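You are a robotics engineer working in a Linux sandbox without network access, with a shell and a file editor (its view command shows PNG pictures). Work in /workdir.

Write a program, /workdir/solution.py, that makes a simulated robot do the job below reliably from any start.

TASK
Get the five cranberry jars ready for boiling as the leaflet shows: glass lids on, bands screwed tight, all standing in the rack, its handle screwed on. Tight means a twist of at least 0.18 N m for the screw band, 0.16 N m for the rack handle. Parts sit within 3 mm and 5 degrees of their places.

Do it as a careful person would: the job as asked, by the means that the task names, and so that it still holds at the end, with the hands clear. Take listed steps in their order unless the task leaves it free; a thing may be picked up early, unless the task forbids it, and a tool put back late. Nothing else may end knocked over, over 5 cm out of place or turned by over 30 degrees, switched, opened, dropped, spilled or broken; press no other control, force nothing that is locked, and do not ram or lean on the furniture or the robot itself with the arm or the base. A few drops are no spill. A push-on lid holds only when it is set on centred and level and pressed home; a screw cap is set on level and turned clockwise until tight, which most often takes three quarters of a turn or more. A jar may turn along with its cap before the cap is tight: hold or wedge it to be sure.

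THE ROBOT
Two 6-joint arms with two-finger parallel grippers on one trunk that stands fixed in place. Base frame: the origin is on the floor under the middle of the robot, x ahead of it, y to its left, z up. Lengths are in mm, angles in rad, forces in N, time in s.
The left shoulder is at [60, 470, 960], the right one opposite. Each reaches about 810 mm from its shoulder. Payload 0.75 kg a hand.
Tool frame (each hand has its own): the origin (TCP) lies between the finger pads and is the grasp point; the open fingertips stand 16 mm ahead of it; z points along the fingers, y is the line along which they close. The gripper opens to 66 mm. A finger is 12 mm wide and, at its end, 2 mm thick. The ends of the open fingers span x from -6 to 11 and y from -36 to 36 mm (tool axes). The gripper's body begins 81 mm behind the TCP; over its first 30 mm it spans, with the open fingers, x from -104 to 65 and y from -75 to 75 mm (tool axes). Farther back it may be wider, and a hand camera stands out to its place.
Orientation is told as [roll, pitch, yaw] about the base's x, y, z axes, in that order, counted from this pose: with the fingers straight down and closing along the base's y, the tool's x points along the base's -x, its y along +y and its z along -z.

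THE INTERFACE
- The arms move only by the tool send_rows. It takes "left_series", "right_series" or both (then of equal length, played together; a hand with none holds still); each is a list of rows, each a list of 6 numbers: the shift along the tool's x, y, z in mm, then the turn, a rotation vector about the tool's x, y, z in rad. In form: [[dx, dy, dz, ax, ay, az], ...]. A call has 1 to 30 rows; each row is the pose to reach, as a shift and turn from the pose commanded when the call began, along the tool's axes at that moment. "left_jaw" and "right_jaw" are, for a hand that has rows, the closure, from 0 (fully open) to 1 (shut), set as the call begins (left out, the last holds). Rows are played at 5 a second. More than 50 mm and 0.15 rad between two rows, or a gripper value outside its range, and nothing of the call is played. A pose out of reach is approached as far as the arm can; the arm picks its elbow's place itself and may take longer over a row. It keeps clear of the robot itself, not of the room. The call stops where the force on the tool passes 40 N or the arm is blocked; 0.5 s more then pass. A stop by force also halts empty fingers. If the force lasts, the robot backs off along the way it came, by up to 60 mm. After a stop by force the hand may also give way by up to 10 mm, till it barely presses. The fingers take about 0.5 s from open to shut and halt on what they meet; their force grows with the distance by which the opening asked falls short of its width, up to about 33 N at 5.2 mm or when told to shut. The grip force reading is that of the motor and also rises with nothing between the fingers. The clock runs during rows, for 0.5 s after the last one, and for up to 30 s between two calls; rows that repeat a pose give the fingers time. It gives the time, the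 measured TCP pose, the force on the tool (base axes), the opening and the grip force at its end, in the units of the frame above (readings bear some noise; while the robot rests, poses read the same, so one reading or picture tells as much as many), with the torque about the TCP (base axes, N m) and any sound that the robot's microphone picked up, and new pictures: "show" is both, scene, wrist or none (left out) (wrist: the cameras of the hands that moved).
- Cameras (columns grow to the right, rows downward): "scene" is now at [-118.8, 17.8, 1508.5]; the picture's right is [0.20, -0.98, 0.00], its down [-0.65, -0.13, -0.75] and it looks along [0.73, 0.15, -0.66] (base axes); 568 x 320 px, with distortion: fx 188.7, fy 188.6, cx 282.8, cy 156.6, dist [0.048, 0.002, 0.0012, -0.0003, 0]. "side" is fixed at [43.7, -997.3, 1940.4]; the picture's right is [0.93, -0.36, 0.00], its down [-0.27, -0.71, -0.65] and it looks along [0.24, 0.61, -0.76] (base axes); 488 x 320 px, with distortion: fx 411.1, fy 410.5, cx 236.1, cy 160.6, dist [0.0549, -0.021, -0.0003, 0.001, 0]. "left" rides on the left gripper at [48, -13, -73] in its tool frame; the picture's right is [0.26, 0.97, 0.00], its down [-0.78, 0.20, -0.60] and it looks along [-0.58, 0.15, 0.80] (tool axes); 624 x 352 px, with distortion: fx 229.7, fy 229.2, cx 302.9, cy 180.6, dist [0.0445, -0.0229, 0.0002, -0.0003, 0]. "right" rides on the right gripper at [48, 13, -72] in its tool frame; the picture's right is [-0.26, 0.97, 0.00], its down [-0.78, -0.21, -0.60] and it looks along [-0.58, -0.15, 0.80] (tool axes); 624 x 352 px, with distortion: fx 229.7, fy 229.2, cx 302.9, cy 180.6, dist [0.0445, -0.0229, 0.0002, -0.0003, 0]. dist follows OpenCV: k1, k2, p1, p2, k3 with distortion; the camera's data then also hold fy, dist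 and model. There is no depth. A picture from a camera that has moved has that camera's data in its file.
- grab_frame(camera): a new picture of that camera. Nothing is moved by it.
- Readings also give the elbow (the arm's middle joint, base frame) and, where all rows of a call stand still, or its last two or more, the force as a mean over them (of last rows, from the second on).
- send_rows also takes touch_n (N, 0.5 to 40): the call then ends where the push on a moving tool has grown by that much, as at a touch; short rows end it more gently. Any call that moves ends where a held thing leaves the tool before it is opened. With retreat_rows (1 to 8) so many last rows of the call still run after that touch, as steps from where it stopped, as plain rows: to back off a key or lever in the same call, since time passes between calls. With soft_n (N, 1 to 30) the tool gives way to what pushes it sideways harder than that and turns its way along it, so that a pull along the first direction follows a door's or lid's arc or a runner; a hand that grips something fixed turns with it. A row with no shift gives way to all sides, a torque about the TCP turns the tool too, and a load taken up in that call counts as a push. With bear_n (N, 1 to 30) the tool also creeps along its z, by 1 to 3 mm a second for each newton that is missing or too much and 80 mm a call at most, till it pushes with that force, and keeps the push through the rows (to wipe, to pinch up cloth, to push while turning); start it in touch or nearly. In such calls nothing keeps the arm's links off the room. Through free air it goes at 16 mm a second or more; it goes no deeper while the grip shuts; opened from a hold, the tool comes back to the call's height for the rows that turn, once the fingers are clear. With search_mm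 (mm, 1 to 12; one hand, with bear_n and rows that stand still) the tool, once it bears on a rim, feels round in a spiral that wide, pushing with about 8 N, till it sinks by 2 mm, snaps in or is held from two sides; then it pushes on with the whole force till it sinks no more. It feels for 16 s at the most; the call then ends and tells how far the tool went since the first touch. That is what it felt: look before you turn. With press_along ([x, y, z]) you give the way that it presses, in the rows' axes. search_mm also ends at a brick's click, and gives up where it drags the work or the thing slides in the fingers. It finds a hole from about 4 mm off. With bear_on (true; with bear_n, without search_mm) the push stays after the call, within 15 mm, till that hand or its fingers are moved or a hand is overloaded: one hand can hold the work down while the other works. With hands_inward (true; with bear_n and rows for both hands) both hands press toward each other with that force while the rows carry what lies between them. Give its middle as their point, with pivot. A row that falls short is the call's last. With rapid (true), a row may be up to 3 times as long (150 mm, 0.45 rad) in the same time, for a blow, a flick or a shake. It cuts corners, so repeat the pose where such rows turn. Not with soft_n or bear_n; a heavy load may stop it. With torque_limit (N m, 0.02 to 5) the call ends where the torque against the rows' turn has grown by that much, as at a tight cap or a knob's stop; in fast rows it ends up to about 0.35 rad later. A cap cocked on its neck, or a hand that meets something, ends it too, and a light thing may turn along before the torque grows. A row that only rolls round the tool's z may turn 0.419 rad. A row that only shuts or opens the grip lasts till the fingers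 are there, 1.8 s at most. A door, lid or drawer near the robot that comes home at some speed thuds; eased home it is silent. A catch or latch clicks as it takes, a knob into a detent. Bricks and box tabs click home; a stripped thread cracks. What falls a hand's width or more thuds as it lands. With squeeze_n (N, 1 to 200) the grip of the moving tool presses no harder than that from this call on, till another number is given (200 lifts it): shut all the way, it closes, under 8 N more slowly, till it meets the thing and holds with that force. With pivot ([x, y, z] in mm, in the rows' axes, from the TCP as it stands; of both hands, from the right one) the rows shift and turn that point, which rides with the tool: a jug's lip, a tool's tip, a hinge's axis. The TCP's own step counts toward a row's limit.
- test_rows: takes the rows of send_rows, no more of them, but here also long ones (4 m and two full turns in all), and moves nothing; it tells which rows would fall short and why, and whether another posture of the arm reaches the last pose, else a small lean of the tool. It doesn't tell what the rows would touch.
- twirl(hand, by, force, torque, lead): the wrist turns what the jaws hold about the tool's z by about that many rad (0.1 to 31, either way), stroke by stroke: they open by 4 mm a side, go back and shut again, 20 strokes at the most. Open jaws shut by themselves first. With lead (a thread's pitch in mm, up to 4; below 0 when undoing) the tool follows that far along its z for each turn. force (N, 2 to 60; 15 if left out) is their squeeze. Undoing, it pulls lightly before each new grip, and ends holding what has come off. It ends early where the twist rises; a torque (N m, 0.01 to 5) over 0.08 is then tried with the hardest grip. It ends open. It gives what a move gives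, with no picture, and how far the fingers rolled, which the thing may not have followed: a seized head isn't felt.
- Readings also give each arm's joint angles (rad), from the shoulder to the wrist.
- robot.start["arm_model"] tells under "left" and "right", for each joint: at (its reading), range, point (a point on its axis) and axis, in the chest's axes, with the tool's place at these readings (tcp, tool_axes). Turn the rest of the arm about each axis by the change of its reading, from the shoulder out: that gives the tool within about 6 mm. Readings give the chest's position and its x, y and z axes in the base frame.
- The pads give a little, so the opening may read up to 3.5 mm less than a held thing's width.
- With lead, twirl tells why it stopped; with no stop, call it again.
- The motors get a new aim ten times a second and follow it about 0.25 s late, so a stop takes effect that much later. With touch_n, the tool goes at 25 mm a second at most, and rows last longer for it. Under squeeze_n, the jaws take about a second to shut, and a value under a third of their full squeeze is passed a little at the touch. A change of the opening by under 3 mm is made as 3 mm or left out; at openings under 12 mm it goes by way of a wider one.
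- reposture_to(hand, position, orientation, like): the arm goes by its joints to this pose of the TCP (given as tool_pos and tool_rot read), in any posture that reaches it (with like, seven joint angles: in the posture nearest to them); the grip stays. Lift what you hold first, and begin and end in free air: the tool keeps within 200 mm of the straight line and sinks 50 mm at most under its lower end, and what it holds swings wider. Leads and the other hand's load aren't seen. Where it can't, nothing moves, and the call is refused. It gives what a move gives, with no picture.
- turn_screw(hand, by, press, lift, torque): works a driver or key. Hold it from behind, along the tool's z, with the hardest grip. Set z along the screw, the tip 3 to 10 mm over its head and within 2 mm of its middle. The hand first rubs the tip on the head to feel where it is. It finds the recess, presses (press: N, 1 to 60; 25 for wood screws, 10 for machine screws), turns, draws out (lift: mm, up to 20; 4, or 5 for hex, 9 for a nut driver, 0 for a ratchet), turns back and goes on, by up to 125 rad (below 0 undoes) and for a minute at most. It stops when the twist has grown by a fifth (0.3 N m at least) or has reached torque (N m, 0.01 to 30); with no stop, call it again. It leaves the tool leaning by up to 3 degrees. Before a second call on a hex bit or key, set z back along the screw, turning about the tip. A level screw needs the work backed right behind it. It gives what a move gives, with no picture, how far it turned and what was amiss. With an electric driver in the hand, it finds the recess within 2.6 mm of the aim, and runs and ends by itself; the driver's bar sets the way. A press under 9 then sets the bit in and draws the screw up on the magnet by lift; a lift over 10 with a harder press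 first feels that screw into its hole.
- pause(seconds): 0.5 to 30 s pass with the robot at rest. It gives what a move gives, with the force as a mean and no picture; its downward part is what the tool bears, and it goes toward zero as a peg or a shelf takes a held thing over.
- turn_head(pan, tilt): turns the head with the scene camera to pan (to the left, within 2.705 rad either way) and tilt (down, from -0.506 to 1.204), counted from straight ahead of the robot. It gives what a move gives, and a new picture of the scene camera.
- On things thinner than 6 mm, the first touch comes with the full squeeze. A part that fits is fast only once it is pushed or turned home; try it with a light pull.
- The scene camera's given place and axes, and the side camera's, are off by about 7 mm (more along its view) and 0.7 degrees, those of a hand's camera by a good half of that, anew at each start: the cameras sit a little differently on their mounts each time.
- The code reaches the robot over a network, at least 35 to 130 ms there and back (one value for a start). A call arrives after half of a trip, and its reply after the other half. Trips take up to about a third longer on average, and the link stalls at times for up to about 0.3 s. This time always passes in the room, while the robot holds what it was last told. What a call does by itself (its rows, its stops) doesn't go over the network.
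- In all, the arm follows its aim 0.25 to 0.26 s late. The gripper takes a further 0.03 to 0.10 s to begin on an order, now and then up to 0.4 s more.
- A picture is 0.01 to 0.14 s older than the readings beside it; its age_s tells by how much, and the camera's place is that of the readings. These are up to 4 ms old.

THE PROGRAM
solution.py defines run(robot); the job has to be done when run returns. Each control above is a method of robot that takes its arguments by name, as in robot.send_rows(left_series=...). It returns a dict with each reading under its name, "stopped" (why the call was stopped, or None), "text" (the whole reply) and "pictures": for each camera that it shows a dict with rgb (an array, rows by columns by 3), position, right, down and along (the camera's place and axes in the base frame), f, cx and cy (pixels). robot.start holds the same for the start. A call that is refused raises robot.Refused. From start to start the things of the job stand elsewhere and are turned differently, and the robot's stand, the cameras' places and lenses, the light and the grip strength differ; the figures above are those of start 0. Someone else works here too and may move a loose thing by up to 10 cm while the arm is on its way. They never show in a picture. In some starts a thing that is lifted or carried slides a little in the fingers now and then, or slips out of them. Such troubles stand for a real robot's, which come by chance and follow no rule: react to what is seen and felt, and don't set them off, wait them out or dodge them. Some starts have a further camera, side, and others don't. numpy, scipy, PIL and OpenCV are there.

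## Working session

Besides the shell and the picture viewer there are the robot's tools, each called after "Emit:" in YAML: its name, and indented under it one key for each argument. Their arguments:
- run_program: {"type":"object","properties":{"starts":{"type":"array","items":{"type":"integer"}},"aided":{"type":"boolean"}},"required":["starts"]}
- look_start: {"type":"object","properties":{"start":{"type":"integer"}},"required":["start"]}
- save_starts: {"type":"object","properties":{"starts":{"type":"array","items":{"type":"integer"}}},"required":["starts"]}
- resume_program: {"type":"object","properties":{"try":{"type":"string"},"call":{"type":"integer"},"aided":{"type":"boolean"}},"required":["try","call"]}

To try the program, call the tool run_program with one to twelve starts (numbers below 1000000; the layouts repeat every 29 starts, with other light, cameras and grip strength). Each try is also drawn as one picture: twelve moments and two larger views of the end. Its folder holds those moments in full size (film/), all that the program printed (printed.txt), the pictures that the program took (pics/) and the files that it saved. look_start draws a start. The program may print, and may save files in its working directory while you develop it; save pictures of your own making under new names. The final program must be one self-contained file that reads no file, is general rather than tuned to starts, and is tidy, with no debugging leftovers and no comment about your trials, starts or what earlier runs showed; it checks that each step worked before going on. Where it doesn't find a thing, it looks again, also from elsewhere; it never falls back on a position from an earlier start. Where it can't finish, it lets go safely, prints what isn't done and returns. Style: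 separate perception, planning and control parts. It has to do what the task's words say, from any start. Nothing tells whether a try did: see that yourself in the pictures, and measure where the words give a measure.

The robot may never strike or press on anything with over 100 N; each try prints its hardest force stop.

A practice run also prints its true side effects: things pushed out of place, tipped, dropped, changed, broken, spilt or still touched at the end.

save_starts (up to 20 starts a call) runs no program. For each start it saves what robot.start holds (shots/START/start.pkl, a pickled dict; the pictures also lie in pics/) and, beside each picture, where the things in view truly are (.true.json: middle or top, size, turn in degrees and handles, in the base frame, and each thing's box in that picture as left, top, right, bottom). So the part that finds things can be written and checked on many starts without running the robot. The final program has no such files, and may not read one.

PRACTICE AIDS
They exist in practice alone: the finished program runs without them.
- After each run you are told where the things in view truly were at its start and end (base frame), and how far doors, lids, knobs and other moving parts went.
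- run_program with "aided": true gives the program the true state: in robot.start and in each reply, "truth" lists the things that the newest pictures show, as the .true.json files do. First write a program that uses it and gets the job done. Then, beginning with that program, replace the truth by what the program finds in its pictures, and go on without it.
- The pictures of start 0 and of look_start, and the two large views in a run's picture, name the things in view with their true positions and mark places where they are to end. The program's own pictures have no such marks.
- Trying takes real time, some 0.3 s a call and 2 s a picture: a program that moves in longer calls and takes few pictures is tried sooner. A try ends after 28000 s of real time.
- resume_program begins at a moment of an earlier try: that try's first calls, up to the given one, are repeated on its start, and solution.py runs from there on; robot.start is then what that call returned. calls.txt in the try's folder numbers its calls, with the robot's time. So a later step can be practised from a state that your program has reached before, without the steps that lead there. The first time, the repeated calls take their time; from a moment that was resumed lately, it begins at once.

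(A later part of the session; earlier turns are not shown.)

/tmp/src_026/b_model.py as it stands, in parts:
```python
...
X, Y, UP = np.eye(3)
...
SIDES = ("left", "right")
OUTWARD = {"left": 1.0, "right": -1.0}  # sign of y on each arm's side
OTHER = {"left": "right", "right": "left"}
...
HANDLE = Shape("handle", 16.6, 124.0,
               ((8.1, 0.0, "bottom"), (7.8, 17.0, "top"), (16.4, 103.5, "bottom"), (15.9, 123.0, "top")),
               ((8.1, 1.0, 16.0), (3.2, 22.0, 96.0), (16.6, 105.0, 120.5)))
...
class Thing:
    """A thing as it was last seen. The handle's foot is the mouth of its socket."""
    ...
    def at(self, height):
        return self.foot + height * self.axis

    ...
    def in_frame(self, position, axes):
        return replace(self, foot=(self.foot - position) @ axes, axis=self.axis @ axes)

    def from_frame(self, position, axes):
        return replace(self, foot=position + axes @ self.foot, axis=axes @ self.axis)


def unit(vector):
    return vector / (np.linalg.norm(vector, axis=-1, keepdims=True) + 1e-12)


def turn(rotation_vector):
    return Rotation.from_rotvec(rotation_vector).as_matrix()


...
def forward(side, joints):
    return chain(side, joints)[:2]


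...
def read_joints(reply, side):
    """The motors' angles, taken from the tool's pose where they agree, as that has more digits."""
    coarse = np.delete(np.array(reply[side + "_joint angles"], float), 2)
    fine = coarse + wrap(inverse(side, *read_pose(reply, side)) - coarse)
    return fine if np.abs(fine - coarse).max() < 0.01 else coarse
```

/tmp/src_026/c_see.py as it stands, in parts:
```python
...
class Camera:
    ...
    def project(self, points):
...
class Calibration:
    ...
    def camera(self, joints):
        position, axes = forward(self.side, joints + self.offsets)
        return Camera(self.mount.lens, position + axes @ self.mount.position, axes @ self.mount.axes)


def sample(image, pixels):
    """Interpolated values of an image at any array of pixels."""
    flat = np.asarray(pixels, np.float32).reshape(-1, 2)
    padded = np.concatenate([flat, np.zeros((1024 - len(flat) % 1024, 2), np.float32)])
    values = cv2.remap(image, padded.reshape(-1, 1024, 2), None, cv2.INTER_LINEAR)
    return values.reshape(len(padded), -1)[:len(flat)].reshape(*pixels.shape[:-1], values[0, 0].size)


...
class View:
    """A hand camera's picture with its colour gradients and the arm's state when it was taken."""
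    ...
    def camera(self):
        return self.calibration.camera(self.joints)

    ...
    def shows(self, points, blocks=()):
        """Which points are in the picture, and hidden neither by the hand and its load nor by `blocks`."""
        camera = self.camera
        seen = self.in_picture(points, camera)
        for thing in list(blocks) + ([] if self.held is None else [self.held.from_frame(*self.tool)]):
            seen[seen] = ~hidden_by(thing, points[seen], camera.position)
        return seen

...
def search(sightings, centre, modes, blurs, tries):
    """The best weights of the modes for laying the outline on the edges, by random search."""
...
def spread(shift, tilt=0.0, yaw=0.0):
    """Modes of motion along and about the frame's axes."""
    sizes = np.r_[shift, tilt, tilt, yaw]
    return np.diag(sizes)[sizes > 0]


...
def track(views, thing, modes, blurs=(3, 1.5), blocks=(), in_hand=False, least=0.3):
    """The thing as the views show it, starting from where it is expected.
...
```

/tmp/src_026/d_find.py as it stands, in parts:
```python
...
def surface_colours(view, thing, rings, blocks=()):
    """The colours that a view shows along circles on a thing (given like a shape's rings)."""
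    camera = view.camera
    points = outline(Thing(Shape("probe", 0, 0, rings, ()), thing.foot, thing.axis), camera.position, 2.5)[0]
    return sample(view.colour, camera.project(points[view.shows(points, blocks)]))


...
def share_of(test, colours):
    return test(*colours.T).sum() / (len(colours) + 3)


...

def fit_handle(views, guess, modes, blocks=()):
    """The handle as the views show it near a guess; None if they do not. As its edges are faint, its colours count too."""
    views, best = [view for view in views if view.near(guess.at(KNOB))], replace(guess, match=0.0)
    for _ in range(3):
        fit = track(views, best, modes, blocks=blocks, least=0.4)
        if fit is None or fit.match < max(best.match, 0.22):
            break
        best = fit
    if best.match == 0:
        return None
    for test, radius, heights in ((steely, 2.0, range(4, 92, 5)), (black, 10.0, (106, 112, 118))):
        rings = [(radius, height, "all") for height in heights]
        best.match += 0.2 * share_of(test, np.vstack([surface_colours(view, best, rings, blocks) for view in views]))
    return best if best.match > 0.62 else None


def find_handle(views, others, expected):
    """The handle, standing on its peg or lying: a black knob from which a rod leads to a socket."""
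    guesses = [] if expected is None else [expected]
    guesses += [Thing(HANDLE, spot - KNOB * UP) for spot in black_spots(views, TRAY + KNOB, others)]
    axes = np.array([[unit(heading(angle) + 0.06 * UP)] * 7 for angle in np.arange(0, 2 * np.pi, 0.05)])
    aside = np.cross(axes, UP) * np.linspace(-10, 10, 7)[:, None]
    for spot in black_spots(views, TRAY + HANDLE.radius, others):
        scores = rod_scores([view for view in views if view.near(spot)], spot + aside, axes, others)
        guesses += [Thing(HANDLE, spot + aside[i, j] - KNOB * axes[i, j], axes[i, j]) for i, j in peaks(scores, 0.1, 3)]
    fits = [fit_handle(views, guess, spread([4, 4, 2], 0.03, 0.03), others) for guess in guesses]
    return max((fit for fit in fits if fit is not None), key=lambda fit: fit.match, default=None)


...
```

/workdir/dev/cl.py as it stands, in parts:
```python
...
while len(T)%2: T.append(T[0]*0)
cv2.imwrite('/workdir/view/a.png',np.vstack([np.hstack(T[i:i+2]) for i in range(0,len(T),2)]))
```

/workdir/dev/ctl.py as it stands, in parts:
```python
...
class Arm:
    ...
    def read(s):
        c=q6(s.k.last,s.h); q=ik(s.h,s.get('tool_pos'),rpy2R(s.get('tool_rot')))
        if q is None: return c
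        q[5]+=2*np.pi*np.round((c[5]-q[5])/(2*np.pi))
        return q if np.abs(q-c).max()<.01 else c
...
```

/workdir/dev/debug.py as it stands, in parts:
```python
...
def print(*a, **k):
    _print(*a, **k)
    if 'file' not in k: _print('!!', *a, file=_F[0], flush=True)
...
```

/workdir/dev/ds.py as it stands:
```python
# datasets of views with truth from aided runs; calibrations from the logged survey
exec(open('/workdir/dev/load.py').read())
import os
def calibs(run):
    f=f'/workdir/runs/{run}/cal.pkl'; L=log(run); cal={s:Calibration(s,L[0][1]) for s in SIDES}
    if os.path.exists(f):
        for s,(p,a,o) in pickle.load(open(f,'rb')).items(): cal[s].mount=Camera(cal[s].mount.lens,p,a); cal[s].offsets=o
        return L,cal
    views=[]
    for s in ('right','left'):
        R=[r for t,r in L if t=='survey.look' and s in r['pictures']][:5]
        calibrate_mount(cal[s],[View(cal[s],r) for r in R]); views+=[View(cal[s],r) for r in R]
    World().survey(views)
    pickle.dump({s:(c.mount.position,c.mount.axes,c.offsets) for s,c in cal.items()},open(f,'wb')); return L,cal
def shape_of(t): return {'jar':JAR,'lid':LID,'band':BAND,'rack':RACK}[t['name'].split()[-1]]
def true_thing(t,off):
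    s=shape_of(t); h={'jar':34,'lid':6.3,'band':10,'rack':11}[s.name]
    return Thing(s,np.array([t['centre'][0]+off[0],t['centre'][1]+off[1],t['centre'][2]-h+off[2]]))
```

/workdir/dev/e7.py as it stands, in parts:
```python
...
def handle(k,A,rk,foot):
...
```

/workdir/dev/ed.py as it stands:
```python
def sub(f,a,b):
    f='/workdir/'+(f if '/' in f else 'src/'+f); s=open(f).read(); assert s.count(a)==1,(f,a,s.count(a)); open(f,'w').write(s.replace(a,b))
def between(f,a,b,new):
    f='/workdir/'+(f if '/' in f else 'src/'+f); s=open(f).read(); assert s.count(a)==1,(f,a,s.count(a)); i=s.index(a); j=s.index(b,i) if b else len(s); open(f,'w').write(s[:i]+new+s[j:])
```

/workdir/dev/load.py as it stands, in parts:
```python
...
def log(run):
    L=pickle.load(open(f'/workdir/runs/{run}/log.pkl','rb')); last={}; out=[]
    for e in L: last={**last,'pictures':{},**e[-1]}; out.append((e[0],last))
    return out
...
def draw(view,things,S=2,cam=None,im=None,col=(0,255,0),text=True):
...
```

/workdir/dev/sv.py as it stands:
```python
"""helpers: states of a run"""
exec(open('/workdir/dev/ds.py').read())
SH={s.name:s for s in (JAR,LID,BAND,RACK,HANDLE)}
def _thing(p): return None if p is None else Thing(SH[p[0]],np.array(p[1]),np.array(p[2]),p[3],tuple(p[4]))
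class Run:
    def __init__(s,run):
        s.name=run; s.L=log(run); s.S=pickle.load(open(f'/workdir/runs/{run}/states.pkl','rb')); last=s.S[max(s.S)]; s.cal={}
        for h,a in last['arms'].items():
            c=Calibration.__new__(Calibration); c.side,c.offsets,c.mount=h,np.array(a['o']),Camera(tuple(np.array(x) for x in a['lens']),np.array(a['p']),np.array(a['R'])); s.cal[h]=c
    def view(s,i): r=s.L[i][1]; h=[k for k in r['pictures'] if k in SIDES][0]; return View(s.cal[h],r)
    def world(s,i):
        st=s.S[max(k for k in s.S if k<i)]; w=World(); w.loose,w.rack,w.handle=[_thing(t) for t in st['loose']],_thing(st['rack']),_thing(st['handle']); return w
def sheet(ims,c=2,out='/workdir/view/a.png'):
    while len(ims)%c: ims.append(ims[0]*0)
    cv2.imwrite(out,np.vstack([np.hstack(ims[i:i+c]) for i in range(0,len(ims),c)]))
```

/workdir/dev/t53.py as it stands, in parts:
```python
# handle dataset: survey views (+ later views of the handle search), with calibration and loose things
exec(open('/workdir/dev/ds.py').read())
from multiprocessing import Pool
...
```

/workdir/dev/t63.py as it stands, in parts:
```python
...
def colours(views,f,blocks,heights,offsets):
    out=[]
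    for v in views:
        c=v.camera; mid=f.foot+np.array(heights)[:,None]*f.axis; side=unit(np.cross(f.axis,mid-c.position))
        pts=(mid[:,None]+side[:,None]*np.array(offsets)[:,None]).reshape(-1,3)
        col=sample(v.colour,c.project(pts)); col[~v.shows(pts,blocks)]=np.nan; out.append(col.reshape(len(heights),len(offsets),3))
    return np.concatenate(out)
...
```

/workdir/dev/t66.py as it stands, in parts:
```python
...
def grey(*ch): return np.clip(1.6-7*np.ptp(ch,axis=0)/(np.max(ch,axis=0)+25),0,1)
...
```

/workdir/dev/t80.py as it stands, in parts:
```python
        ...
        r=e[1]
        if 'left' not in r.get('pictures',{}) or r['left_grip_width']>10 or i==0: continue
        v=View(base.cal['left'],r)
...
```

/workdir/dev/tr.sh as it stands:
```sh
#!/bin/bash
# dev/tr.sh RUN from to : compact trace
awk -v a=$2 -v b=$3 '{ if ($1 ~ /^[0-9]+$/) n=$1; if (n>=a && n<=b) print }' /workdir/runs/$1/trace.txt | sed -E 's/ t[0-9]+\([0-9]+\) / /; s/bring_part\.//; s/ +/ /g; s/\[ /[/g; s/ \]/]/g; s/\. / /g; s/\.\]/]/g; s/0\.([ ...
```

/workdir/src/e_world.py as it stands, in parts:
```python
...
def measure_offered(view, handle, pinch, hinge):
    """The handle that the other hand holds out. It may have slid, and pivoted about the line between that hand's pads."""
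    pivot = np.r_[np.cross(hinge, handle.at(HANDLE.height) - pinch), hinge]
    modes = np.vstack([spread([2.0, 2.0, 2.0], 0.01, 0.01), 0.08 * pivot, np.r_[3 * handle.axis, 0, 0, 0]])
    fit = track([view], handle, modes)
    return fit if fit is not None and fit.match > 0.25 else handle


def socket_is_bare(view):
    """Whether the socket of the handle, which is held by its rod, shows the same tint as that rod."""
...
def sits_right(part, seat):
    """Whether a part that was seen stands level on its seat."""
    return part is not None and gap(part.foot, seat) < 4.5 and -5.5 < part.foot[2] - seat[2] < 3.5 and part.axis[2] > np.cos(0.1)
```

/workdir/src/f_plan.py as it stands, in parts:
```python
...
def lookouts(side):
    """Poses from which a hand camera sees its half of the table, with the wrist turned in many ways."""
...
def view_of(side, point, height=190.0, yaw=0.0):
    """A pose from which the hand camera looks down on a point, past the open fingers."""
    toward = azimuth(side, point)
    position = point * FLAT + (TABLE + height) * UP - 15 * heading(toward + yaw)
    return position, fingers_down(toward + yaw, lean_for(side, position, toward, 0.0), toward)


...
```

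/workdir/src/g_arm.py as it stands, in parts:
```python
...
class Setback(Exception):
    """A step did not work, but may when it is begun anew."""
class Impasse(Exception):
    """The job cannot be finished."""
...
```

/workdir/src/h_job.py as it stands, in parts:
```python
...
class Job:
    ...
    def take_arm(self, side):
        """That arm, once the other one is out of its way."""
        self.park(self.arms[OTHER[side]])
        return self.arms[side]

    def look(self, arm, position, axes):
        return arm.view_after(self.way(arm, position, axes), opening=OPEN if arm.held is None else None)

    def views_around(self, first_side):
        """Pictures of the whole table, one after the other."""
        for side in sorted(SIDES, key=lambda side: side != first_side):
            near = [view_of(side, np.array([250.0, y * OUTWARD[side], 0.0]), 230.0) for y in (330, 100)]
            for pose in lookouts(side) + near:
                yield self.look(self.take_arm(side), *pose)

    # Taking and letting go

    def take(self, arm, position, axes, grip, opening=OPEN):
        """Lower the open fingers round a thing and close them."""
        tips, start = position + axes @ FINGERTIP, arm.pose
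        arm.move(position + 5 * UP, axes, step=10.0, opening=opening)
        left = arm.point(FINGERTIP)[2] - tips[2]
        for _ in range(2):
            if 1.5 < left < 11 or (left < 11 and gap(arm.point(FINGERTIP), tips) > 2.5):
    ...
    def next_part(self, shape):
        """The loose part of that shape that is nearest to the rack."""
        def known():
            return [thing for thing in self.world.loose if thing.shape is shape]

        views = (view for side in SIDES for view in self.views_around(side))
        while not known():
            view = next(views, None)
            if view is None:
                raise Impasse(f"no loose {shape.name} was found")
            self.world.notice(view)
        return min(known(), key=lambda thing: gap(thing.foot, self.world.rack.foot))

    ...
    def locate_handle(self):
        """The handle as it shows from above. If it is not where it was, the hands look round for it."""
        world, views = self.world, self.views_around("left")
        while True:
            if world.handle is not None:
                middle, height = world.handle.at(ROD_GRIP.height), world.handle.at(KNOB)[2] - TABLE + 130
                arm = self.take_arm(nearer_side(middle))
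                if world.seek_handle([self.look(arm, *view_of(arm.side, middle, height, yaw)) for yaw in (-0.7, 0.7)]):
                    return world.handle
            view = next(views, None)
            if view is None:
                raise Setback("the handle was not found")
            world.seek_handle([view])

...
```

Emit:
resume_program:
  try: "021_start87"
  call: 401

```text
start 87: the program ran to its end; ended at 1001 s after 89 calls; force stops 0; side effects: wash shorts was pushed out of place; picture: runs/028_start87/film.png
truly, at the start (base frame, mm): preserving rack middle [563.0, 93.0, 756.0], turned -86.0 degrees; cranberry jar middle [623.0, 375.0, 785.0], turned -90.0 degrees; glass sealing lid middle [623.0, -89.0, 757.0], turned -90.0 degrees; cranberry jar middle [623.0, 289.0, 785.0], turned -90.0 degrees; glass sealing lid middle [623.0, -175.0, 757.0], turned -90.0 degrees; cranberry jar middle [535.0, 461.0, 785.0], turned -90.0 degrees; glass sealing lid middle [623.0, -261.0, 757.0], turned -90.0 degrees; cranberry jar middle [535.0, 375.0, 785.0], turned -90.0 degrees; glass sealing lid middle [547.0, -131.0, 757.0], turned -156.0 degrees; cranberry jar middle [535.0, 289.0, 785.0], turned -90.0 degrees; glass sealing lid middle [517.0, -243.0, 757.0], turned 75.0 degrees; screw band middle [435.0, 423.0, 761.0], turned 34.0 degrees; screw band middle [447.0, 289.0, 761.0], turned -90.0 degrees; screw band middle [447.0, -89.0, 761.0], turned -90.0 degrees; screw band middle [447.0, -175.0, 761.0], turned -90.0 degrees; screw band middle [447.0, -261.0, 761.0], turned -90.0 degrees
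truly, at the end (base frame, mm): preserving rack middle [314.0, 10.0, 756.0], turned -85.0 degrees; cranberry jar middle [385.0, 14.0, 783.0], turned -167.0 degrees; glass sealing lid middle [252.0, 47.0, 817.0], turned 121.0 degrees; cranberry jar middle [341.0, -56.0, 783.0], turned 99.0 degrees; glass sealing lid middle [384.0, 14.0, 817.0], turned -145.0 degrees; cranberry jar middle [330.0, 78.0, 783.0], turned 95.0 degrees; glass sealing lid middle [329.0, 77.0, 817.0], turned 163.0 degrees; cranberry jar middle [252.0, 48.0, 783.0], turned 130.0 degrees; glass sealing lid middle [259.0, -39.0, 817.0], turned -146.0 degrees; cranberry jar middle [260.0, -38.0, 783.0], turned -141.0 degrees; glass sealing lid middle [341.0, -56.0, 817.0], turned -40.0 degrees; screw band middle [385.0, 14.0, 816.0], turned -123.0 degrees; screw band middle [330.0, 78.0, 816.0], turned -3.0 degrees; screw band middle [260.0, -38.0, 816.0], turned 176.0 degrees; screw band middle [341.0, -56.0, 816.0], turned 47.0 degrees; screw band middle [252.0, 48.0, 816.0], turned 110.0 degrees
Once more, as the knob was missed
Once more, as the handle was not found
Once more, as the handle was not found
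Once more, as the handle was not found
Stopping, as end of test
Not done: 1 handle to screw on
```

```bash
cd /workdir; sh dev/tr.sh 028_start87 0 70 | cut -c1-150 | head -75; python3 - <<'E'
import glob,cv2,numpy as np
exec(open('/workdir/dev/ds.py').read())
L=log('028_start87'); T=[]
for i,e in enumerate(L[:60]):
    r=e[1]
    if i and 'left' in r.get('pictures',{}) and r['left_grip_width']<10:
        l=r['pictures']['left']['rgb'][::-1,::-1,::-1] if 0 else r['pictures']['left']['rgb'][...,::-1]
        t=np.ascontiguousarray(cv2.resize(l[:138,230:440],(251,165),interpolation=cv2.INTER_CUBIC)); cv2.putText(t,str(i),(2,14),0,.5,(0,255,255),1); T.append(t)
while len(T)%5: T.append(T[0]*0)
cv2.imwrite('/workdir/view/a.png',np.vstack([np.hstack(T[i:i+5]) for i in range(0,len(T),5)]))
E
```

```text
STEP 0 survey
STEP 0 draw_rack
STEP 0 set_handle
1 r set_handle.fetch_handle.locate_handle.take_arm.park [322.3 -232.4 929.3] z(.005 .007) F [4 4 -1] Tz .04 w 65.3 
2 r set_handle.fetch_handle.locate_handle.take_arm.park [286.9 -438.9 1001.6] z(-.009 .000) F [-0 -0 -3] Tz .05 w 65.3 
3 l set_handle.fetch_handle.locate_handle.look [612.1 506 889.7] z(.006 .001) F [-10 -2 -2] Tz .06 w 65.7 PIC 
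4 l set_handle.fetch_handle.locate_handle.look [613.2 487.4 885.3] z(.003 -.007) F [4 -0 2] Tz -.08 w 65.7 PIC 
 handle handle [641.1 546.9 764.8] ax(-.302 -.953) m.72
5 l set_handle.fetch_handle.look [621.2 495.3 828.5] z(-.002 -.001) F [-0 -0 2] Tz .04 w 65.7 
6 l set_handle.fetch_handle.look [623.6 497.6 803.4] z(-.010 -.001) F [-8 -0 1] Tz .07 w 65.7 PIC 
7 l set_handle.fetch_handle.pick_up.take.move [628.5 497.8 766.4] z(.012 -.001) F [1 -0 2] Tz .04 w 31.7 
8 l set_handle.fetch_handle.pick_up.take.lower [625 497.3 756.4] z(-.003 -.004) F [-4 0 2] Tz -.03 w 31.7 
 lower off [-0.4 0.1 -0.6]
9 l set_handle.fetch_handle.pick_up.take.grip [625.5 497.2 756.3] z(-.001 -.004) F [-3 -0 3] Tz .05 w 5.0 
10 l set_handle.fetch_handle.look [626 497.3 836.1] z(.001 -.008) F [0 -1 -4] Tz .03 w 5.3 PIC 
 bare True
11 l set_handle.fetch_handle.hand_over [331.3 12 905.6] z(.001 -.692) F [-2 4 -0] Tz -.07 w 5.3 
12 r set_handle.fetch_handle.hand_over [329.6 -111.5 1030.2] z(-.004 .708) F [-3 -3 -2] Tz .04 w 65.3 
13 r set_handle.fetch_handle.hand_over [331.5 -55.5 979.2] z(-.006 .715) F [-3 -3 -0] Tz .05 w 65.3 PIC 
14 r set_handle.fetch_handle.hand_over.move [330.7 -24 949.2] z(-.005 .713) F [-2 -3 2] Tz 0.0 w 65.3 
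15 r set_handle.fetch_handle.hand_over.grip [330.8 -22.4 949.4] z(-.005 .716) F [-3 -3 0] Tz -.04 w 0.0 
16 r set_handle.fetch_handle.hand_over.grip [331.6 -22.9 948.9] z(.000 .713) F [-2 -3 -0] Tz -.02 w 66.0 
17 r set_handle.fetch_handle.hand_over.shift.move [330.6 -92.8 1015.3] z(-.006 .711) F [3 4 -1] Tz 0.0 w 66.0 
18 r set_handle.fetch_handle.hand_over.park [286.4 -438.7 1001.4] z(-.008 .011) F [3 -0 2] Tz .03 w 66.0 
!! Once more, as the knob was missed
19 l fh.free_hands.set_aside [306 218.1 785.5] z(.001 -.002) F [-0 1 0] Tz 0.0 w 5.3 
20 l fh.free_hands.set_aside.move [308.2 217.6 762.4] z(.008 -.006) F [-1 -0 4] Tz 0.0 w 5.0 
21 l fh.free_hands.set_aside.lower [307.9 217.6 751.9] z(.007 -.005) F [-1 1 7] Tz .03 w 4.6 
 lower off [1.3 -1.1 2.2]
22 l fh.free_hands.set_aside.let_go.grip [308.1 217.6 751.9] z(.011 -.002) F [-0 -0 1] Tz .01 w 65.7 
23 l fh.free_hands.set_aside.let_go [307.6 217.2 800] z(.007 -.004) F [-1 -0 -3] Tz .02 w 66.0 PIC 
24 l set_handle.fetch_handle.locate_handle.look [304.8 236 873.6] z(-.008 .007) F [-0 -0 -4] Tz .05 w 66.0 PIC 
25 l set_handle.fetch_handle.locate_handle.look [290.5 219.8 875.1] z(.005 -.006) F [3 -3 -2] Tz -.02 w 66.0 PIC 
 handle None
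26 l set_handle.fetch_handle.locate_handle.views_around.look [539.3 523.7 960.5] z(-.004 .003) F [-6 -1 0] Tz .08 w 66.0 PIC 
 handle None
27 l set_handle.fetch_handle.locate_handle.views_around.look [406.1 212.1 964.8] z(-.002 -.002) F [-4 3 -2] Tz -.06 w 66.0 PIC 
 handle handle [347.7 185.5 750.8] ax(-.012 .063) m.66
28 l set_handle.fetch_handle.locate_handle.look [347 208.2 975.5] z(.004 .002) F [4 -4 -1] Tz .03 w 66.0 PIC 
29 l set_handle.fetch_handle.locate_handle.look [328.2 189.4 977.2] z(.000 -.001) F [1 -1 -1] Tz -.03 w 66.0 PIC 
 handle None
30 l set_handle.fetch_handle.locate_handle.views_around.look [419.2 44.1 936.6] z(.001 .001) F [-8 8 -2] Tz .08 w 66.0 PIC 
 handle None
31 l set_handle.fetch_handle.locate_handle.views_around.look [377.4 -1.4 966] z(.085 -.129) F [6 -10 2] Tz -.06 w 66.0 PIC 
 handle handle [295 267 761] ax(.472 -.880) m.65
32 l set_handle.fetch_handle.locate_handle.look [315.9 240.5 881.2] z(-.002 .007) F [3 -4 -0] Tz .02 w 66.0 PIC 
33 l set_handle.fetch_handle.locate_handle.look [299.6 225.3 881.6] z(-.000 .003) F [1 -2 -2] Tz -.05 w 66.0 PIC 
 handle None
34 l set_handle.fetch_handle.locate_handle.views_around.look [385.4 288.4 994.9] z(.003 -.002) F [-4 2 -2] Tz .03 w 66.0 PIC 
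 handle None
35 l set_handle.fetch_handle.locate_handle.views_around.look [236.8 342.2 957.7] z(-.009 .004) F [3 -2 1] Tz .03 w 66.0 PIC 
 handle None
36 l set_handle.fetch_handle.locate_handle.views_around.look [240.1 116.7 961.9] z(.007 -.005) F [-2 4 -1] Tz -.01 w 66.0 PIC 
 handle handle [290.8 269.8 760.7] ax(.501 -.863) m.91
37 l set_handle.fetch_handle.locate_handle.look [313.4 243.9 884.2] z(-.001 .001) F [2 -2 1] Tz .09 w 66.0 PIC 
38 l set_handle.fetch_handle.locate_handle.look [298 228.1 882.2] z(.004 -.001) F [2 -1 1] Tz -.02 w 66.0 PIC 
 handle None
39 l set_handle.fetch_handle.locate_handle.views_around.take_arm.park [286.2 439.2 1001.4] z(-.012 .000) F [1 0 -2] Tz .04 w 66.0 
40 r set_handle.fetch_handle.locate_handle.views_around.look [541.8 -402.6 963.8] z(.012 .004) F [-6 -2 -2] Tz -.04 w 66.0 PIC 
 handle None
41 r set_handle.fetch_handle.locate_handle.views_around.look [408 -210.6 966] z(-.000 .002) F [-0 -1 -3] Tz .04 w 66.0 PIC 
 handle None
42 r set_handle.fetch_handle.locate_handle.views_around.look [417.8 -41.7 936.4] z(.004 .004) F [-7 -8 -2] Tz -.04 w 66.0 PIC 
 handle None
43 r set_handle.fetch_handle.locate_handle.views_around.look [378.7 1.2 965.7] z(.082 .121) F [6 9 2] Tz .05 w 66.0 PIC 
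 handle None
44 r set_handle.fetch_handle.locate_handle.views_around.look [386.3 -169.9 993.6] z(-.003 .002) F [4 5 1] Tz -.09 w 66.0 PIC 
 handle None
45 r set_handle.fetch_handle.locate_handle.views_around.look [235 -341.5 956.6] z(-.010 -.010) F [3 2 2] Tz -.07 w 66.0 PIC 
 handle None
46 r set_handle.fetch_handle.locate_handle.views_around.look [241.8 -117.8 963.4] z(.003 .006) F [-2 -5 -2] Tz .03 w 66.0 PIC 
 handle None
!! Once more, as the handle was not found
47 r set_handle.fetch_handle.locate_handle.views_around.take_arm.park [285.2 -438.7 1001.4] z(-.010 .002) F [0 -0 -3] Tz -.01 w 66.0 
48 l set_handle.fetch_handle.locate_handle.views_around.look [537.7 523.2 958.4] z(-.002 -.001) F [-6 -2 -2] Tz .05 w 66.0 PIC 
```

View /workdir/view/a.png

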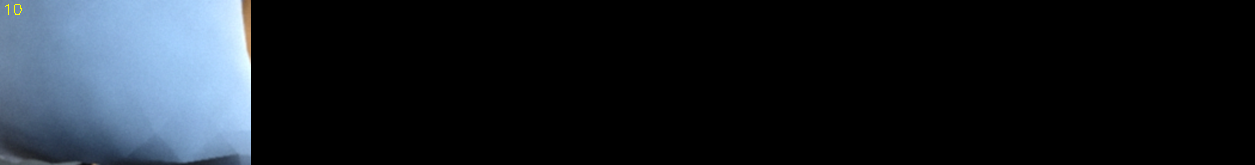

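View /workdir/runs/028_start87/film.png

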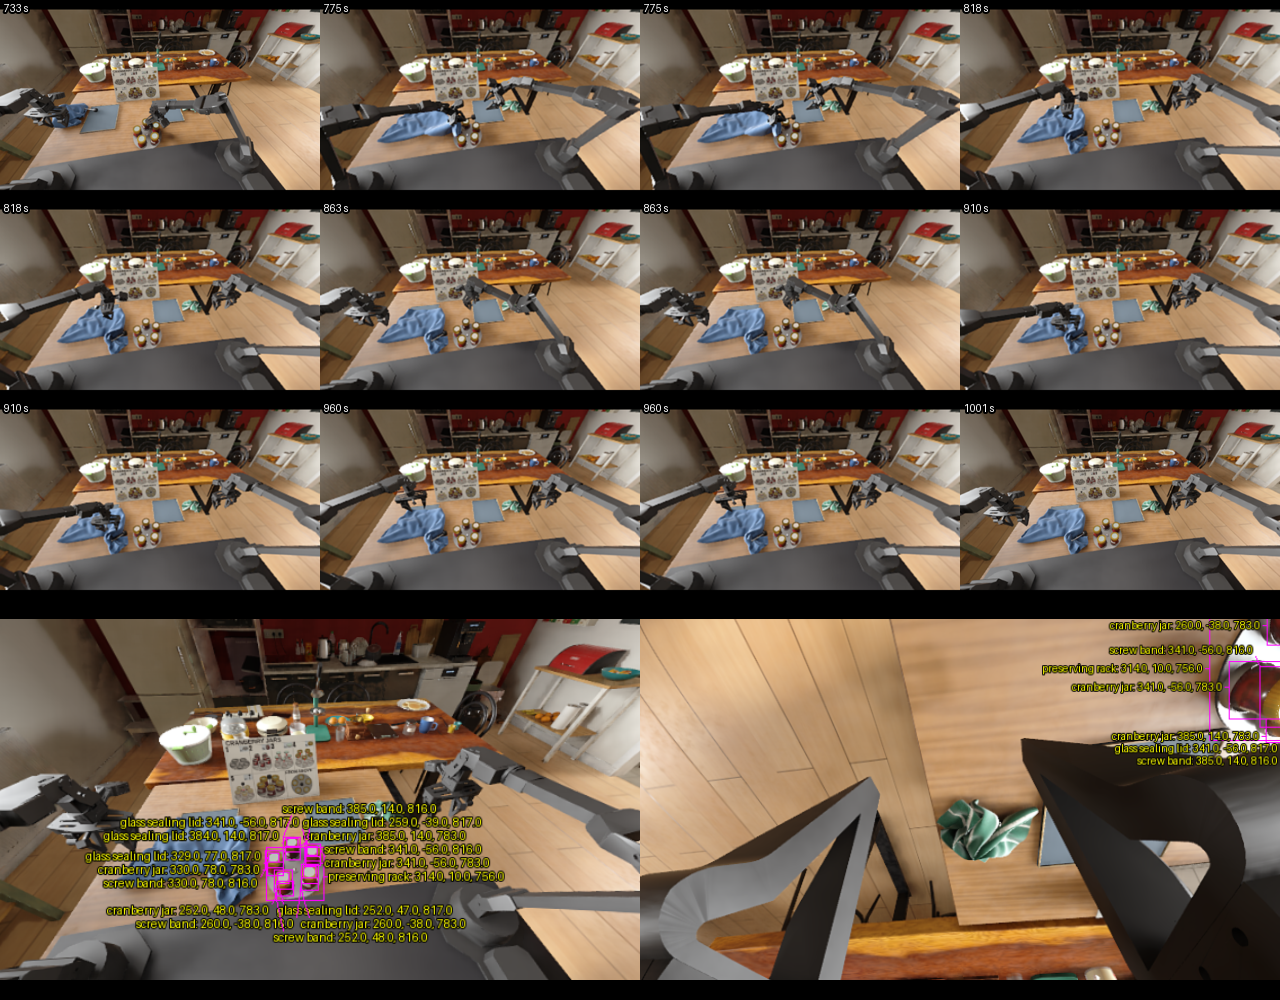

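```bash
cd /workdir; python3 dev/lp.py 028_start87 13 23 24 25 36 37 -c 2 -s 0.9; cat > dev/t81.py <<'E'
import sys
exec(open('/workdir/dev/sv.py').read())
for run in ['020_start1','020_start12','020_start22','020_start3']+['021_start%d'%n for n in (87,91,92,93,94,95,96,97)]:
    R=Run(run); out=[]; cl=[]
    for i,e in enumerate(R.L):
        if i and 'left' in e[1].get('pictures',{}) and len(out)<12:
            v=R.view(i); c=v.colour[8:-8,8:-8][v.free[8:-8,8:-8]==0]
            out.append(np.median((c[:,2]-c[:,0])/(c.mean(1)+5)))
            p=np.array([[x,y,775.] for x in (520,560,600) for y in (600,630,660)]); s=v.shows(p)
            if s.sum()>3:
                c=sample(v.colour,v.camera.project(p[s])); cl.append(np.median((c[:,2]-c[:,0])/(c.mean(1)+5)))
    print(run,np.round(out,2).tolist(),'cloth',np.round(cl,2).tolist())
E
python3 dev/t81.py
```

```text
020_start1 [-0.3499999940395355, -0.28999999165534973, -0.28999999165534973, -0.3199999928474426, -0.25999999046325684, -0.30000001192092896, -0.30000001192092896, -0.3400000035762787, -0.3100000023841858, -0.30000001192092896, -0.2800000011920929, -0.2800000011920929] cloth []
020_start12 [0.029999999329447746, 0.019999999552965164, 0.029999999329447746, -0.009999999776482582, -0.029999999329447746, 0.019999999552965164, 0.029999999329447746, 0.03999999910593033, 0.029999999329447746, 0.029999999329447746, 0.029999999329447746, 0.019999999552965164] cloth []
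020_start22 [-0.10000000149011612, -0.029999999329447746, -0.07999999821186066, -0.14000000059604645, -0.1899999976158142, -0.10000000149011612, -0.14000000059604645, -0.07999999821186066, -0.20000000298023224, -0.18000000715255737, -0.07000000029802322, -0.20000000298023224] cloth [0.44999998807907104]
020_start3 [-0.18000000715255737, -0.10999999940395355, -0.10999999940395355, -0.20999999344348907, -0.17000000178813934, -0.10999999940395355, -0.12999999523162842, -0.1599999964237213, -0.05999999865889549, -0.05000000074505806, -0.05000000074505806, -0.05000000074505806] cloth []
021_start87 [-0.14000000059604645, -0.10000000149011612, -0.07000000029802322, -0.14000000059604645, -0.15000000596046448, -0.10999999940395355, -0.10000000149011612, -0.07999999821186066, -0.11999999731779099, -0.07000000029802322, -0.11999999731779099, -0.10000000149011612] cloth []
021_start91 [-0.3199999928474426, -0.27000001072883606, -0.25999999046325684, -0.44999998807907104, -0.4399999976158142, -0.2800000011920929, -0.25999999046325684, -0.3199999928474426, -0.25999999046325684, -0.3499999940395355, -0.3499999940395355, -0.28999999165534973] cloth []
021_start92 [0.03999999910593033, 0.019999999552965164, 0.05999999865889549, -0.05999999865889549, -0.10999999940395355, -0.0, 0.03999999910593033, 0.07000000029802322, 0.009999999776482582, 0.05999999865889549, 0.05000000074505806, 0.05999999865889549] cloth [0.5699999928474426]
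021_start93 [0.009999999776482582, 0.12999999523162842, 0.10000000149011612, 0.029999999329447746, -0.029999999329447746, 0.09000000357627869, 0.10999999940395355, 0.09000000357627869, 0.10999999940395355, 0.09000000357627869, 0.10999999940395355, 0.09000000357627869] cloth [0.4300000071525574]
021_start94 [0.07000000029802322, 0.03999999910593033, 0.09000000357627869, -0.019999999552965164, 0.019999999552965164, 0.05999999865889549, 0.09000000357627869, 0.10000000149011612, 0.07000000029802322, 0.07999999821186066, 0.07000000029802322, 0.03999999910593033] cloth []
021_start95 [-0.05000000074505806, -0.03999999910593033, -0.029999999329447746, -0.10999999940395355, -0.12999999523162842, -0.019999999552965164, -0.009999999776482582, -0.019999999552965164, -0.029999999329447746, -0.03999999910593033, -0.05000000074505806, -0.029999999329447746] cloth [0.5199999809265137]
021_start96 [-0.05000000074505806, 0.019999999552965164, -0.009999999776482582, -0.05999999865889549, -0.07000000029802322, 0.0, -0.0, -0.009999999776482582, -0.019999999552965164, -0.029999999329447746, -0.029999999329447746, -0.019999999552965164] cloth []
021_start97 [-0.019999999552965164, 0.009999999776482582, -0.009999999776482582, -0.07999999821186066, -0.09000000357627869, -0.03999999910593033, 0.009999999776482582, 0.009999999776482582, -0.009999999776482582, -0.009999999776482582, -0.019999999552965164, -0.10999999940395355] cloth []
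```

View /workdir/view/a.png

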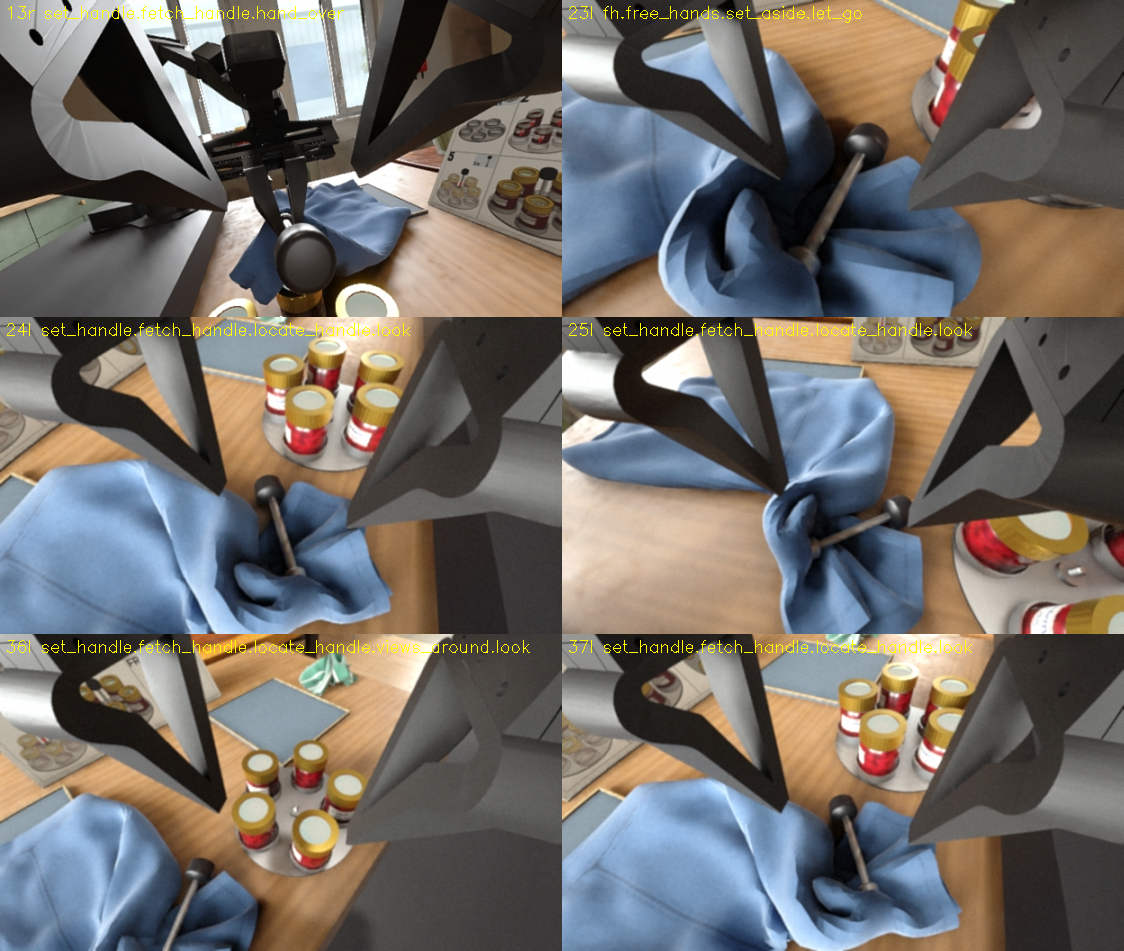

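```bash
cd /workdir; cat > /tmp/e.py <<'E'
exec(open('/workdir/dev/ed.py').read())
between('e_world.py','def socket_is_bare(','def sits_right(','''def socket_is_bare(view):
    """Whether the socket of the handle, which is held by its rod, shows steel and not blue cloth. The fingers tell what is grey."""
    points = np.array([view.held.at(height) + 8 * unit(aside * Y - UP) for height in range(2, 7) for aside in (-0.6, 0, 0.6)])
    socket, fingers = (np.median((colours[:, 2] - colours[:, 0]) / (colours.mean(1) + 5)) for colours in
                       (sample(view.colour, view.calibration.mount.project(points)), view.colour[view.free == 0]))
    return socket < fingers + 0.28


''')
E
python3 /tmp/e.py; cat > dev/t82.py <<'E'
exec(open('/workdir/dev/sv.py').read())
base=Run('021_start87')
for run in ('023_start87','025_start87','027_start87','028_start87'):
    o=[]
    for i,e in enumerate(log(run)):
        r=e[1]
        if 'left' not in r.get('pictures',{}) or r['left_grip_width']>10 or i==0: continue
        v=View(base.cal['left'],r,Thing(HANDLE,np.array([54.1,0,7.8]),-X)); c=v.colour[v.free==0]
        o.append('%d:%d(%.2f)'%(i,socket_is_bare(v),np.median((c[:,2]-c[:,0])/(c.mean(1)+5))))
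    print(run,*o)
L=log('028_start87'); V=lambda i:View(base.cal['left'],L[i][1])
w=base.world(402)
g=Thing(HANDLE,np.array([290.8,269.8,760.7]),unit(np.array([.501,-.863,.06])))
def parts(views,guess,modes):
    best=replace(guess,match=0.)
    for _ in range(3):
        fit=track(views,best,modes,least=.4)
        if fit is None or fit.match<max(best.match,.22): 
            if fit is not None and best.match==0: print('  low',fit.match)
            break
        best=fit
    cs=[share_of(t,np.vstack([surface_colours(v,best,[(r,h,'all') for h in hs]) for v in views])) for t,r,hs in ((steely,2.,range(4,92,5)),(black,10.,(106,112,118)))]
    return '%s %s m%.2f steel %.2f black %.2f'%(best.foot.round(1),best.axis.round(2),best.match,*cs)
for ids in ((23,),(24,),(25,),(24,25),(32,33),(36,),(37,),(38,),(37,38)):
    print(ids,parts([V(i) for i in ids],g,spread([4,4,2],.03,.03)))
E
python3 dev/t82.py; sed -n '/^def track/,/^def finger_lines/p' src/c_see.py | head -30
```

```text
023_start87 7:0(-0.03) 9:0(-0.04) 10:0(-0.04) 14:0(-0.04) 16:0(-0.09) 17:0(-0.09) 21:0(-0.10) 23:0(-0.10) 24:0(-0.10)
025_start87 9:0(-0.13) 11:0(-0.13) 13:0(-0.14) 15:0(-0.14) 17:0(-0.14) 19:0(-0.14) 21:0(-0.14) 23:0(-0.14)
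027_start87 8:0(-0.05) 9:0(-0.09) 11:0(-0.10) 13:0(-0.11) 15:0(-0.11) 17:0(-0.11) 19:0(-0.11) 21:0(-0.11) 23:1(-0.12) 25:1(-0.12) 27:1(-0.11) 29:1(-0.13) 30:1(-0.04) 31:1(-0.14)
028_start87 10:0(-0.05)
(23,) [287.8 268.  761.9] [ 0.53 -0.85  0.05] m0.35 steel 0.18 black 0.71
(24,) [288.  264.9 759.6] [ 0.51 -0.85  0.07] m0.23 steel 0.25 black 0.65
(25,) [290.8 265.5 758.4] [ 0.52 -0.85  0.08] m0.40 steel 0.38 black 0.76
(24, 25) [289.3 265.7 761.1] [ 0.53 -0.85  0.06] m0.29 steel 0.29 black 0.73
(32, 33) [289.1 265.5 760.3] [ 0.53 -0.84  0.07] m0.26 steel 0.31 black 0.70
(36,) [292.9 269.9 757. ] [ 0.49 -0.87  0.09] m0.56 steel 0.93 black 0.79
  low 0.173075677931479
(37,) [290.8 269.8 760.7] [ 0.5  -0.86  0.06] m0.00 steel 0.12 black 0.75
(38,) [289.7 265.2 760.2] [ 0.53 -0.84  0.07] m0.41 steel 0.46 black 0.42
(37, 38) [287.6 270.2 758. ] [ 0.53 -0.85  0.07] m0.35 steel 0.28 black 0.68
def track(views, thing, modes, blurs=(3, 1.5), blocks=(), in_hand=False, least=0.3):
    """The thing as the views show it, starting from where it is expected.

    None if no view shows the share `least` of its outline.
    """
    for stage in (blurs, ()) if len(blurs) else ((),):
        sightings = sightings_of(views, thing, blocks, in_hand)
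        if all(sighting.share < least for sighting in sightings):
            return None
        centre = thing.at(thing.shape.height)
        motion, match = align(sightings, centre, modes, stage)
        axis = turn(motion[3:]) @ thing.axis
        foot = centre + motion[:3] - thing.shape.height * axis
        thing = replace(thing, foot=foot, axis=axis, yaw=thing.yaw + motion[5], match=match)
        modes = modes * 0.7
    return thing


def calibrate_mount(calibration, views):
    """Find the camera's true place on the hand from the fingers' edges."""
    mount, sightings = calibration.mount, []
    for view in views:
        pieces = [line_points(*line, 1.2) for finger in finger_lines(view.opening) for line in finger]
        sightings.append(Sighting(view, mount, *(np.vstack(part) for part in zip(*pieces))))
    modes = spread([4.0, 4.0, 4.0], 0.004, 0.004)
    motion, match = align(sightings, mount.position, modes, (8, 5, 3, 2, 1), tries=2000)
    back = turn(motion[3:]).T
    calibration.mount = Camera(mount.lens, mount.position - back @ motion[:3], back @ mount.axes)
    return match
```

```bash
cd /workdir; cat dev/t58.py; cat > /tmp/e.py <<'E'
exec(open('/workdir/dev/ed.py').read())
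sub('d_find.py','def fit_handle(views, guess, modes, blocks=()):','def fit_handle(views, guess, modes, blocks=(), expected=True):')
sub('d_find.py','return best if best.match > 0.62 else None','return best if best.match > (0.47 if expected else 0.62) else None')
sub('d_find.py','spread([4, 4, 2], 0.03, 0.03), others) for guess','spread([4, 4, 2], 0.03, 0.03), others, guess is expected) for guess')
between('e_world.py','''    fit = track([view], handle, modes)
''','def socket_is_bare','''    fits = [track([view], replace(handle, foot=pinch + turned @ (handle.foot - pinch), axis=turned @ handle.axis), modes)
            for turned in (turn(angle * hinge) for angle in (0.0, -0.2, 0.2, -0.4, 0.4, -0.6, 0.6))]
    return max((fit for fit in fits if fit is not None and fit.match > 0.25), key=lambda fit: fit.match, default=handle)


''')
sub('h_job.py','''        world, views = self.world, self.views_around("left")
''','''        world, views = self.world, self.views_around()
''')
sub('h_job.py','''                raise Setback("the handle was not found")''','''                raise Impasse("the handle was not found")''')
sub('h_job.py','''        views = (view for side in SIDES for view in self.views_around(side))
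''','''        views = self.views_around()
''')
between('h_job.py','    def views_around(','    # Taking and letting go','''    def views_around(self):
        """Pictures of the whole table, one after the other, and then once more with the wrists turned."""
        for yaw in (0.0, 0.8):
            for side in SIDES:
                near = [view_of(side, np.array([250.0, y * OUTWARD[side], 0.0]), 230.0) for y in (330, 100)]
                for position, axes in lookouts(side) + near:
                    yield self.look(self.take_arm(side), position, axes @ turn(yaw * OUTWARD[side] * UP))

''')
E
python3 /tmp/e.py
```

```text
exec(open('/workdir/dev/sv.py').read())
T=lambda p,a:Thing(HANDLE,np.array(p,float),unit(np.array(a,float)))
ims=[]
for run,h,c,g,o,hv in (('020_start1',T([579.5,538.5,762],[.11,-.99,.05]),423,426,430,(437,438)),('020_start12',T([634.4,556,767],[-.59,-.81,.02]),517,520,524,(531,532)),('020_start22',T([520,314.5,762],[-.9,.44,.06]),492,495,501,(508,509))):
    R=Run(run); pose=lambda i,s:forward(s,read_joints(R.L[i][1],s)+R.cal[s].offsets)
    h=track([R.view(c)],h,spread([3.0, 3.0, 1.2], 0.012, 0.04)); print(run,'close',h.foot,h.axis,h.match)
    for tilt in (0,.1,-.1):
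        held=h.in_frame(*pose(g,'left')); held.foot[1]=0; held.axis=unit(held.axis*[1,0,1])
        p=held.at(50); ax=turn(tilt*Y)@held.axis; held=Thing(HANDLE,p-50*ax,ax)
        w=held.from_frame(*pose(o,'left')); v=R.view(o)
        f=measure_offered(v,w,w.at(50),pose(o,'left')[1][:,1]); k=f.in_frame(*pose(o+2,'right'))
        print('  tilt',tilt,'knob',w.at(KNOB),'->',f.at(KNOB),'m%.2f'%f.match,'in taker',k.foot,k.axis.round(3))
        if tilt==0: ims.append(draw(v,[f],S=1.3)); k0=k
    k0.foot[1]=0; k0.axis=unit(k0.axis*[1,0,1]); V=[R.view(i) for i in hv]; m=measure_held(V,k0); print('  held',m.foot,m.axis.round(3),m.match)
    ims.append(draw(V[0],[m.from_frame(*V[0].tool)],S=1.3))
sheet(ims,2)
```

```bash
cd /workdir; cat > dev/t83.py <<'E'
exec(open('/workdir/dev/sv.py').read())
import re
ims=[]
base=Run('021_start87')
for run in ['020_start1','020_start12','020_start22']+['021_start%d'%n for n in (87,91,92,93,94,95,96)]+['022_start87','028_start87']:
    L=log(run); cal=base.cal if run[:3]>'021' else Run(run).cal
    for line in open(f'/workdir/runs/{run}/trace.txt'):
        if re.search(r'hand_over n\d+ .*PIC',line):
            i=int(line.split()[0]); t='right' if line.split()[1]=='r' else 'left'; g=OTHER[t]
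            pose=forward(g,read_joints(L[i][1],g)+cal[g].offsets); v=View(cal[t],L[i][1])
            w=Thing(HANDLE,np.array([53.8,0,7.7]),-X).from_frame(*pose)
            f=measure_offered(v,w,w.at(50),pose[1][:,1]); k=f.in_frame(*pose)
            print(run,i,'m%.2f'%f.match,'in giver',k.at(50).round(1),k.axis.round(2))
            ims.append(cv2.resize(draw(v,[f],S=1.0)[90:,170:470],None,fx=1,fy=1))
sheet(ims,4)
E
python3 dev/t83.py
```

```text
020_start1 430 m0.48 in giver [ 3.9 -2.5  8.2] [-1.    0.   -0.03]
020_start12 524 m0.50 in giver [ 6.1 -0.9  4.2] [-1.    0.01 -0.04]
020_start22 501 m0.42 in giver [1.5 0.1 3.1] [-1.   -0.   -0.01]
021_start87 415 m0.41 in giver [ 1.7 -1.5  6.5] [-1.  0.  0.]
021_start92 417 m0.45 in giver [1.1 3.  7.3] [-1.    0.01 -0.01]
021_start94 379 m0.52 in giver [ 2.9  0.5 11.2] [-1.    0.   -0.08]
021_start95 380 m0.56 in giver [ 5.4 -2.8  9.2] [-1.    0.01 -0.09]
021_start96 474 m0.48 in giver [ 0.8 -4.6  7.4] [-1.    0.01 -0.03]
022_start87 18 m0.40 in giver [ 5.2 -1.2  6.4] [-1.    0.   -0.02]
028_start87 13 m0.46 in giver [ 1.6 -0.7  2.8] [-0.88 -0.01  0.48]
```

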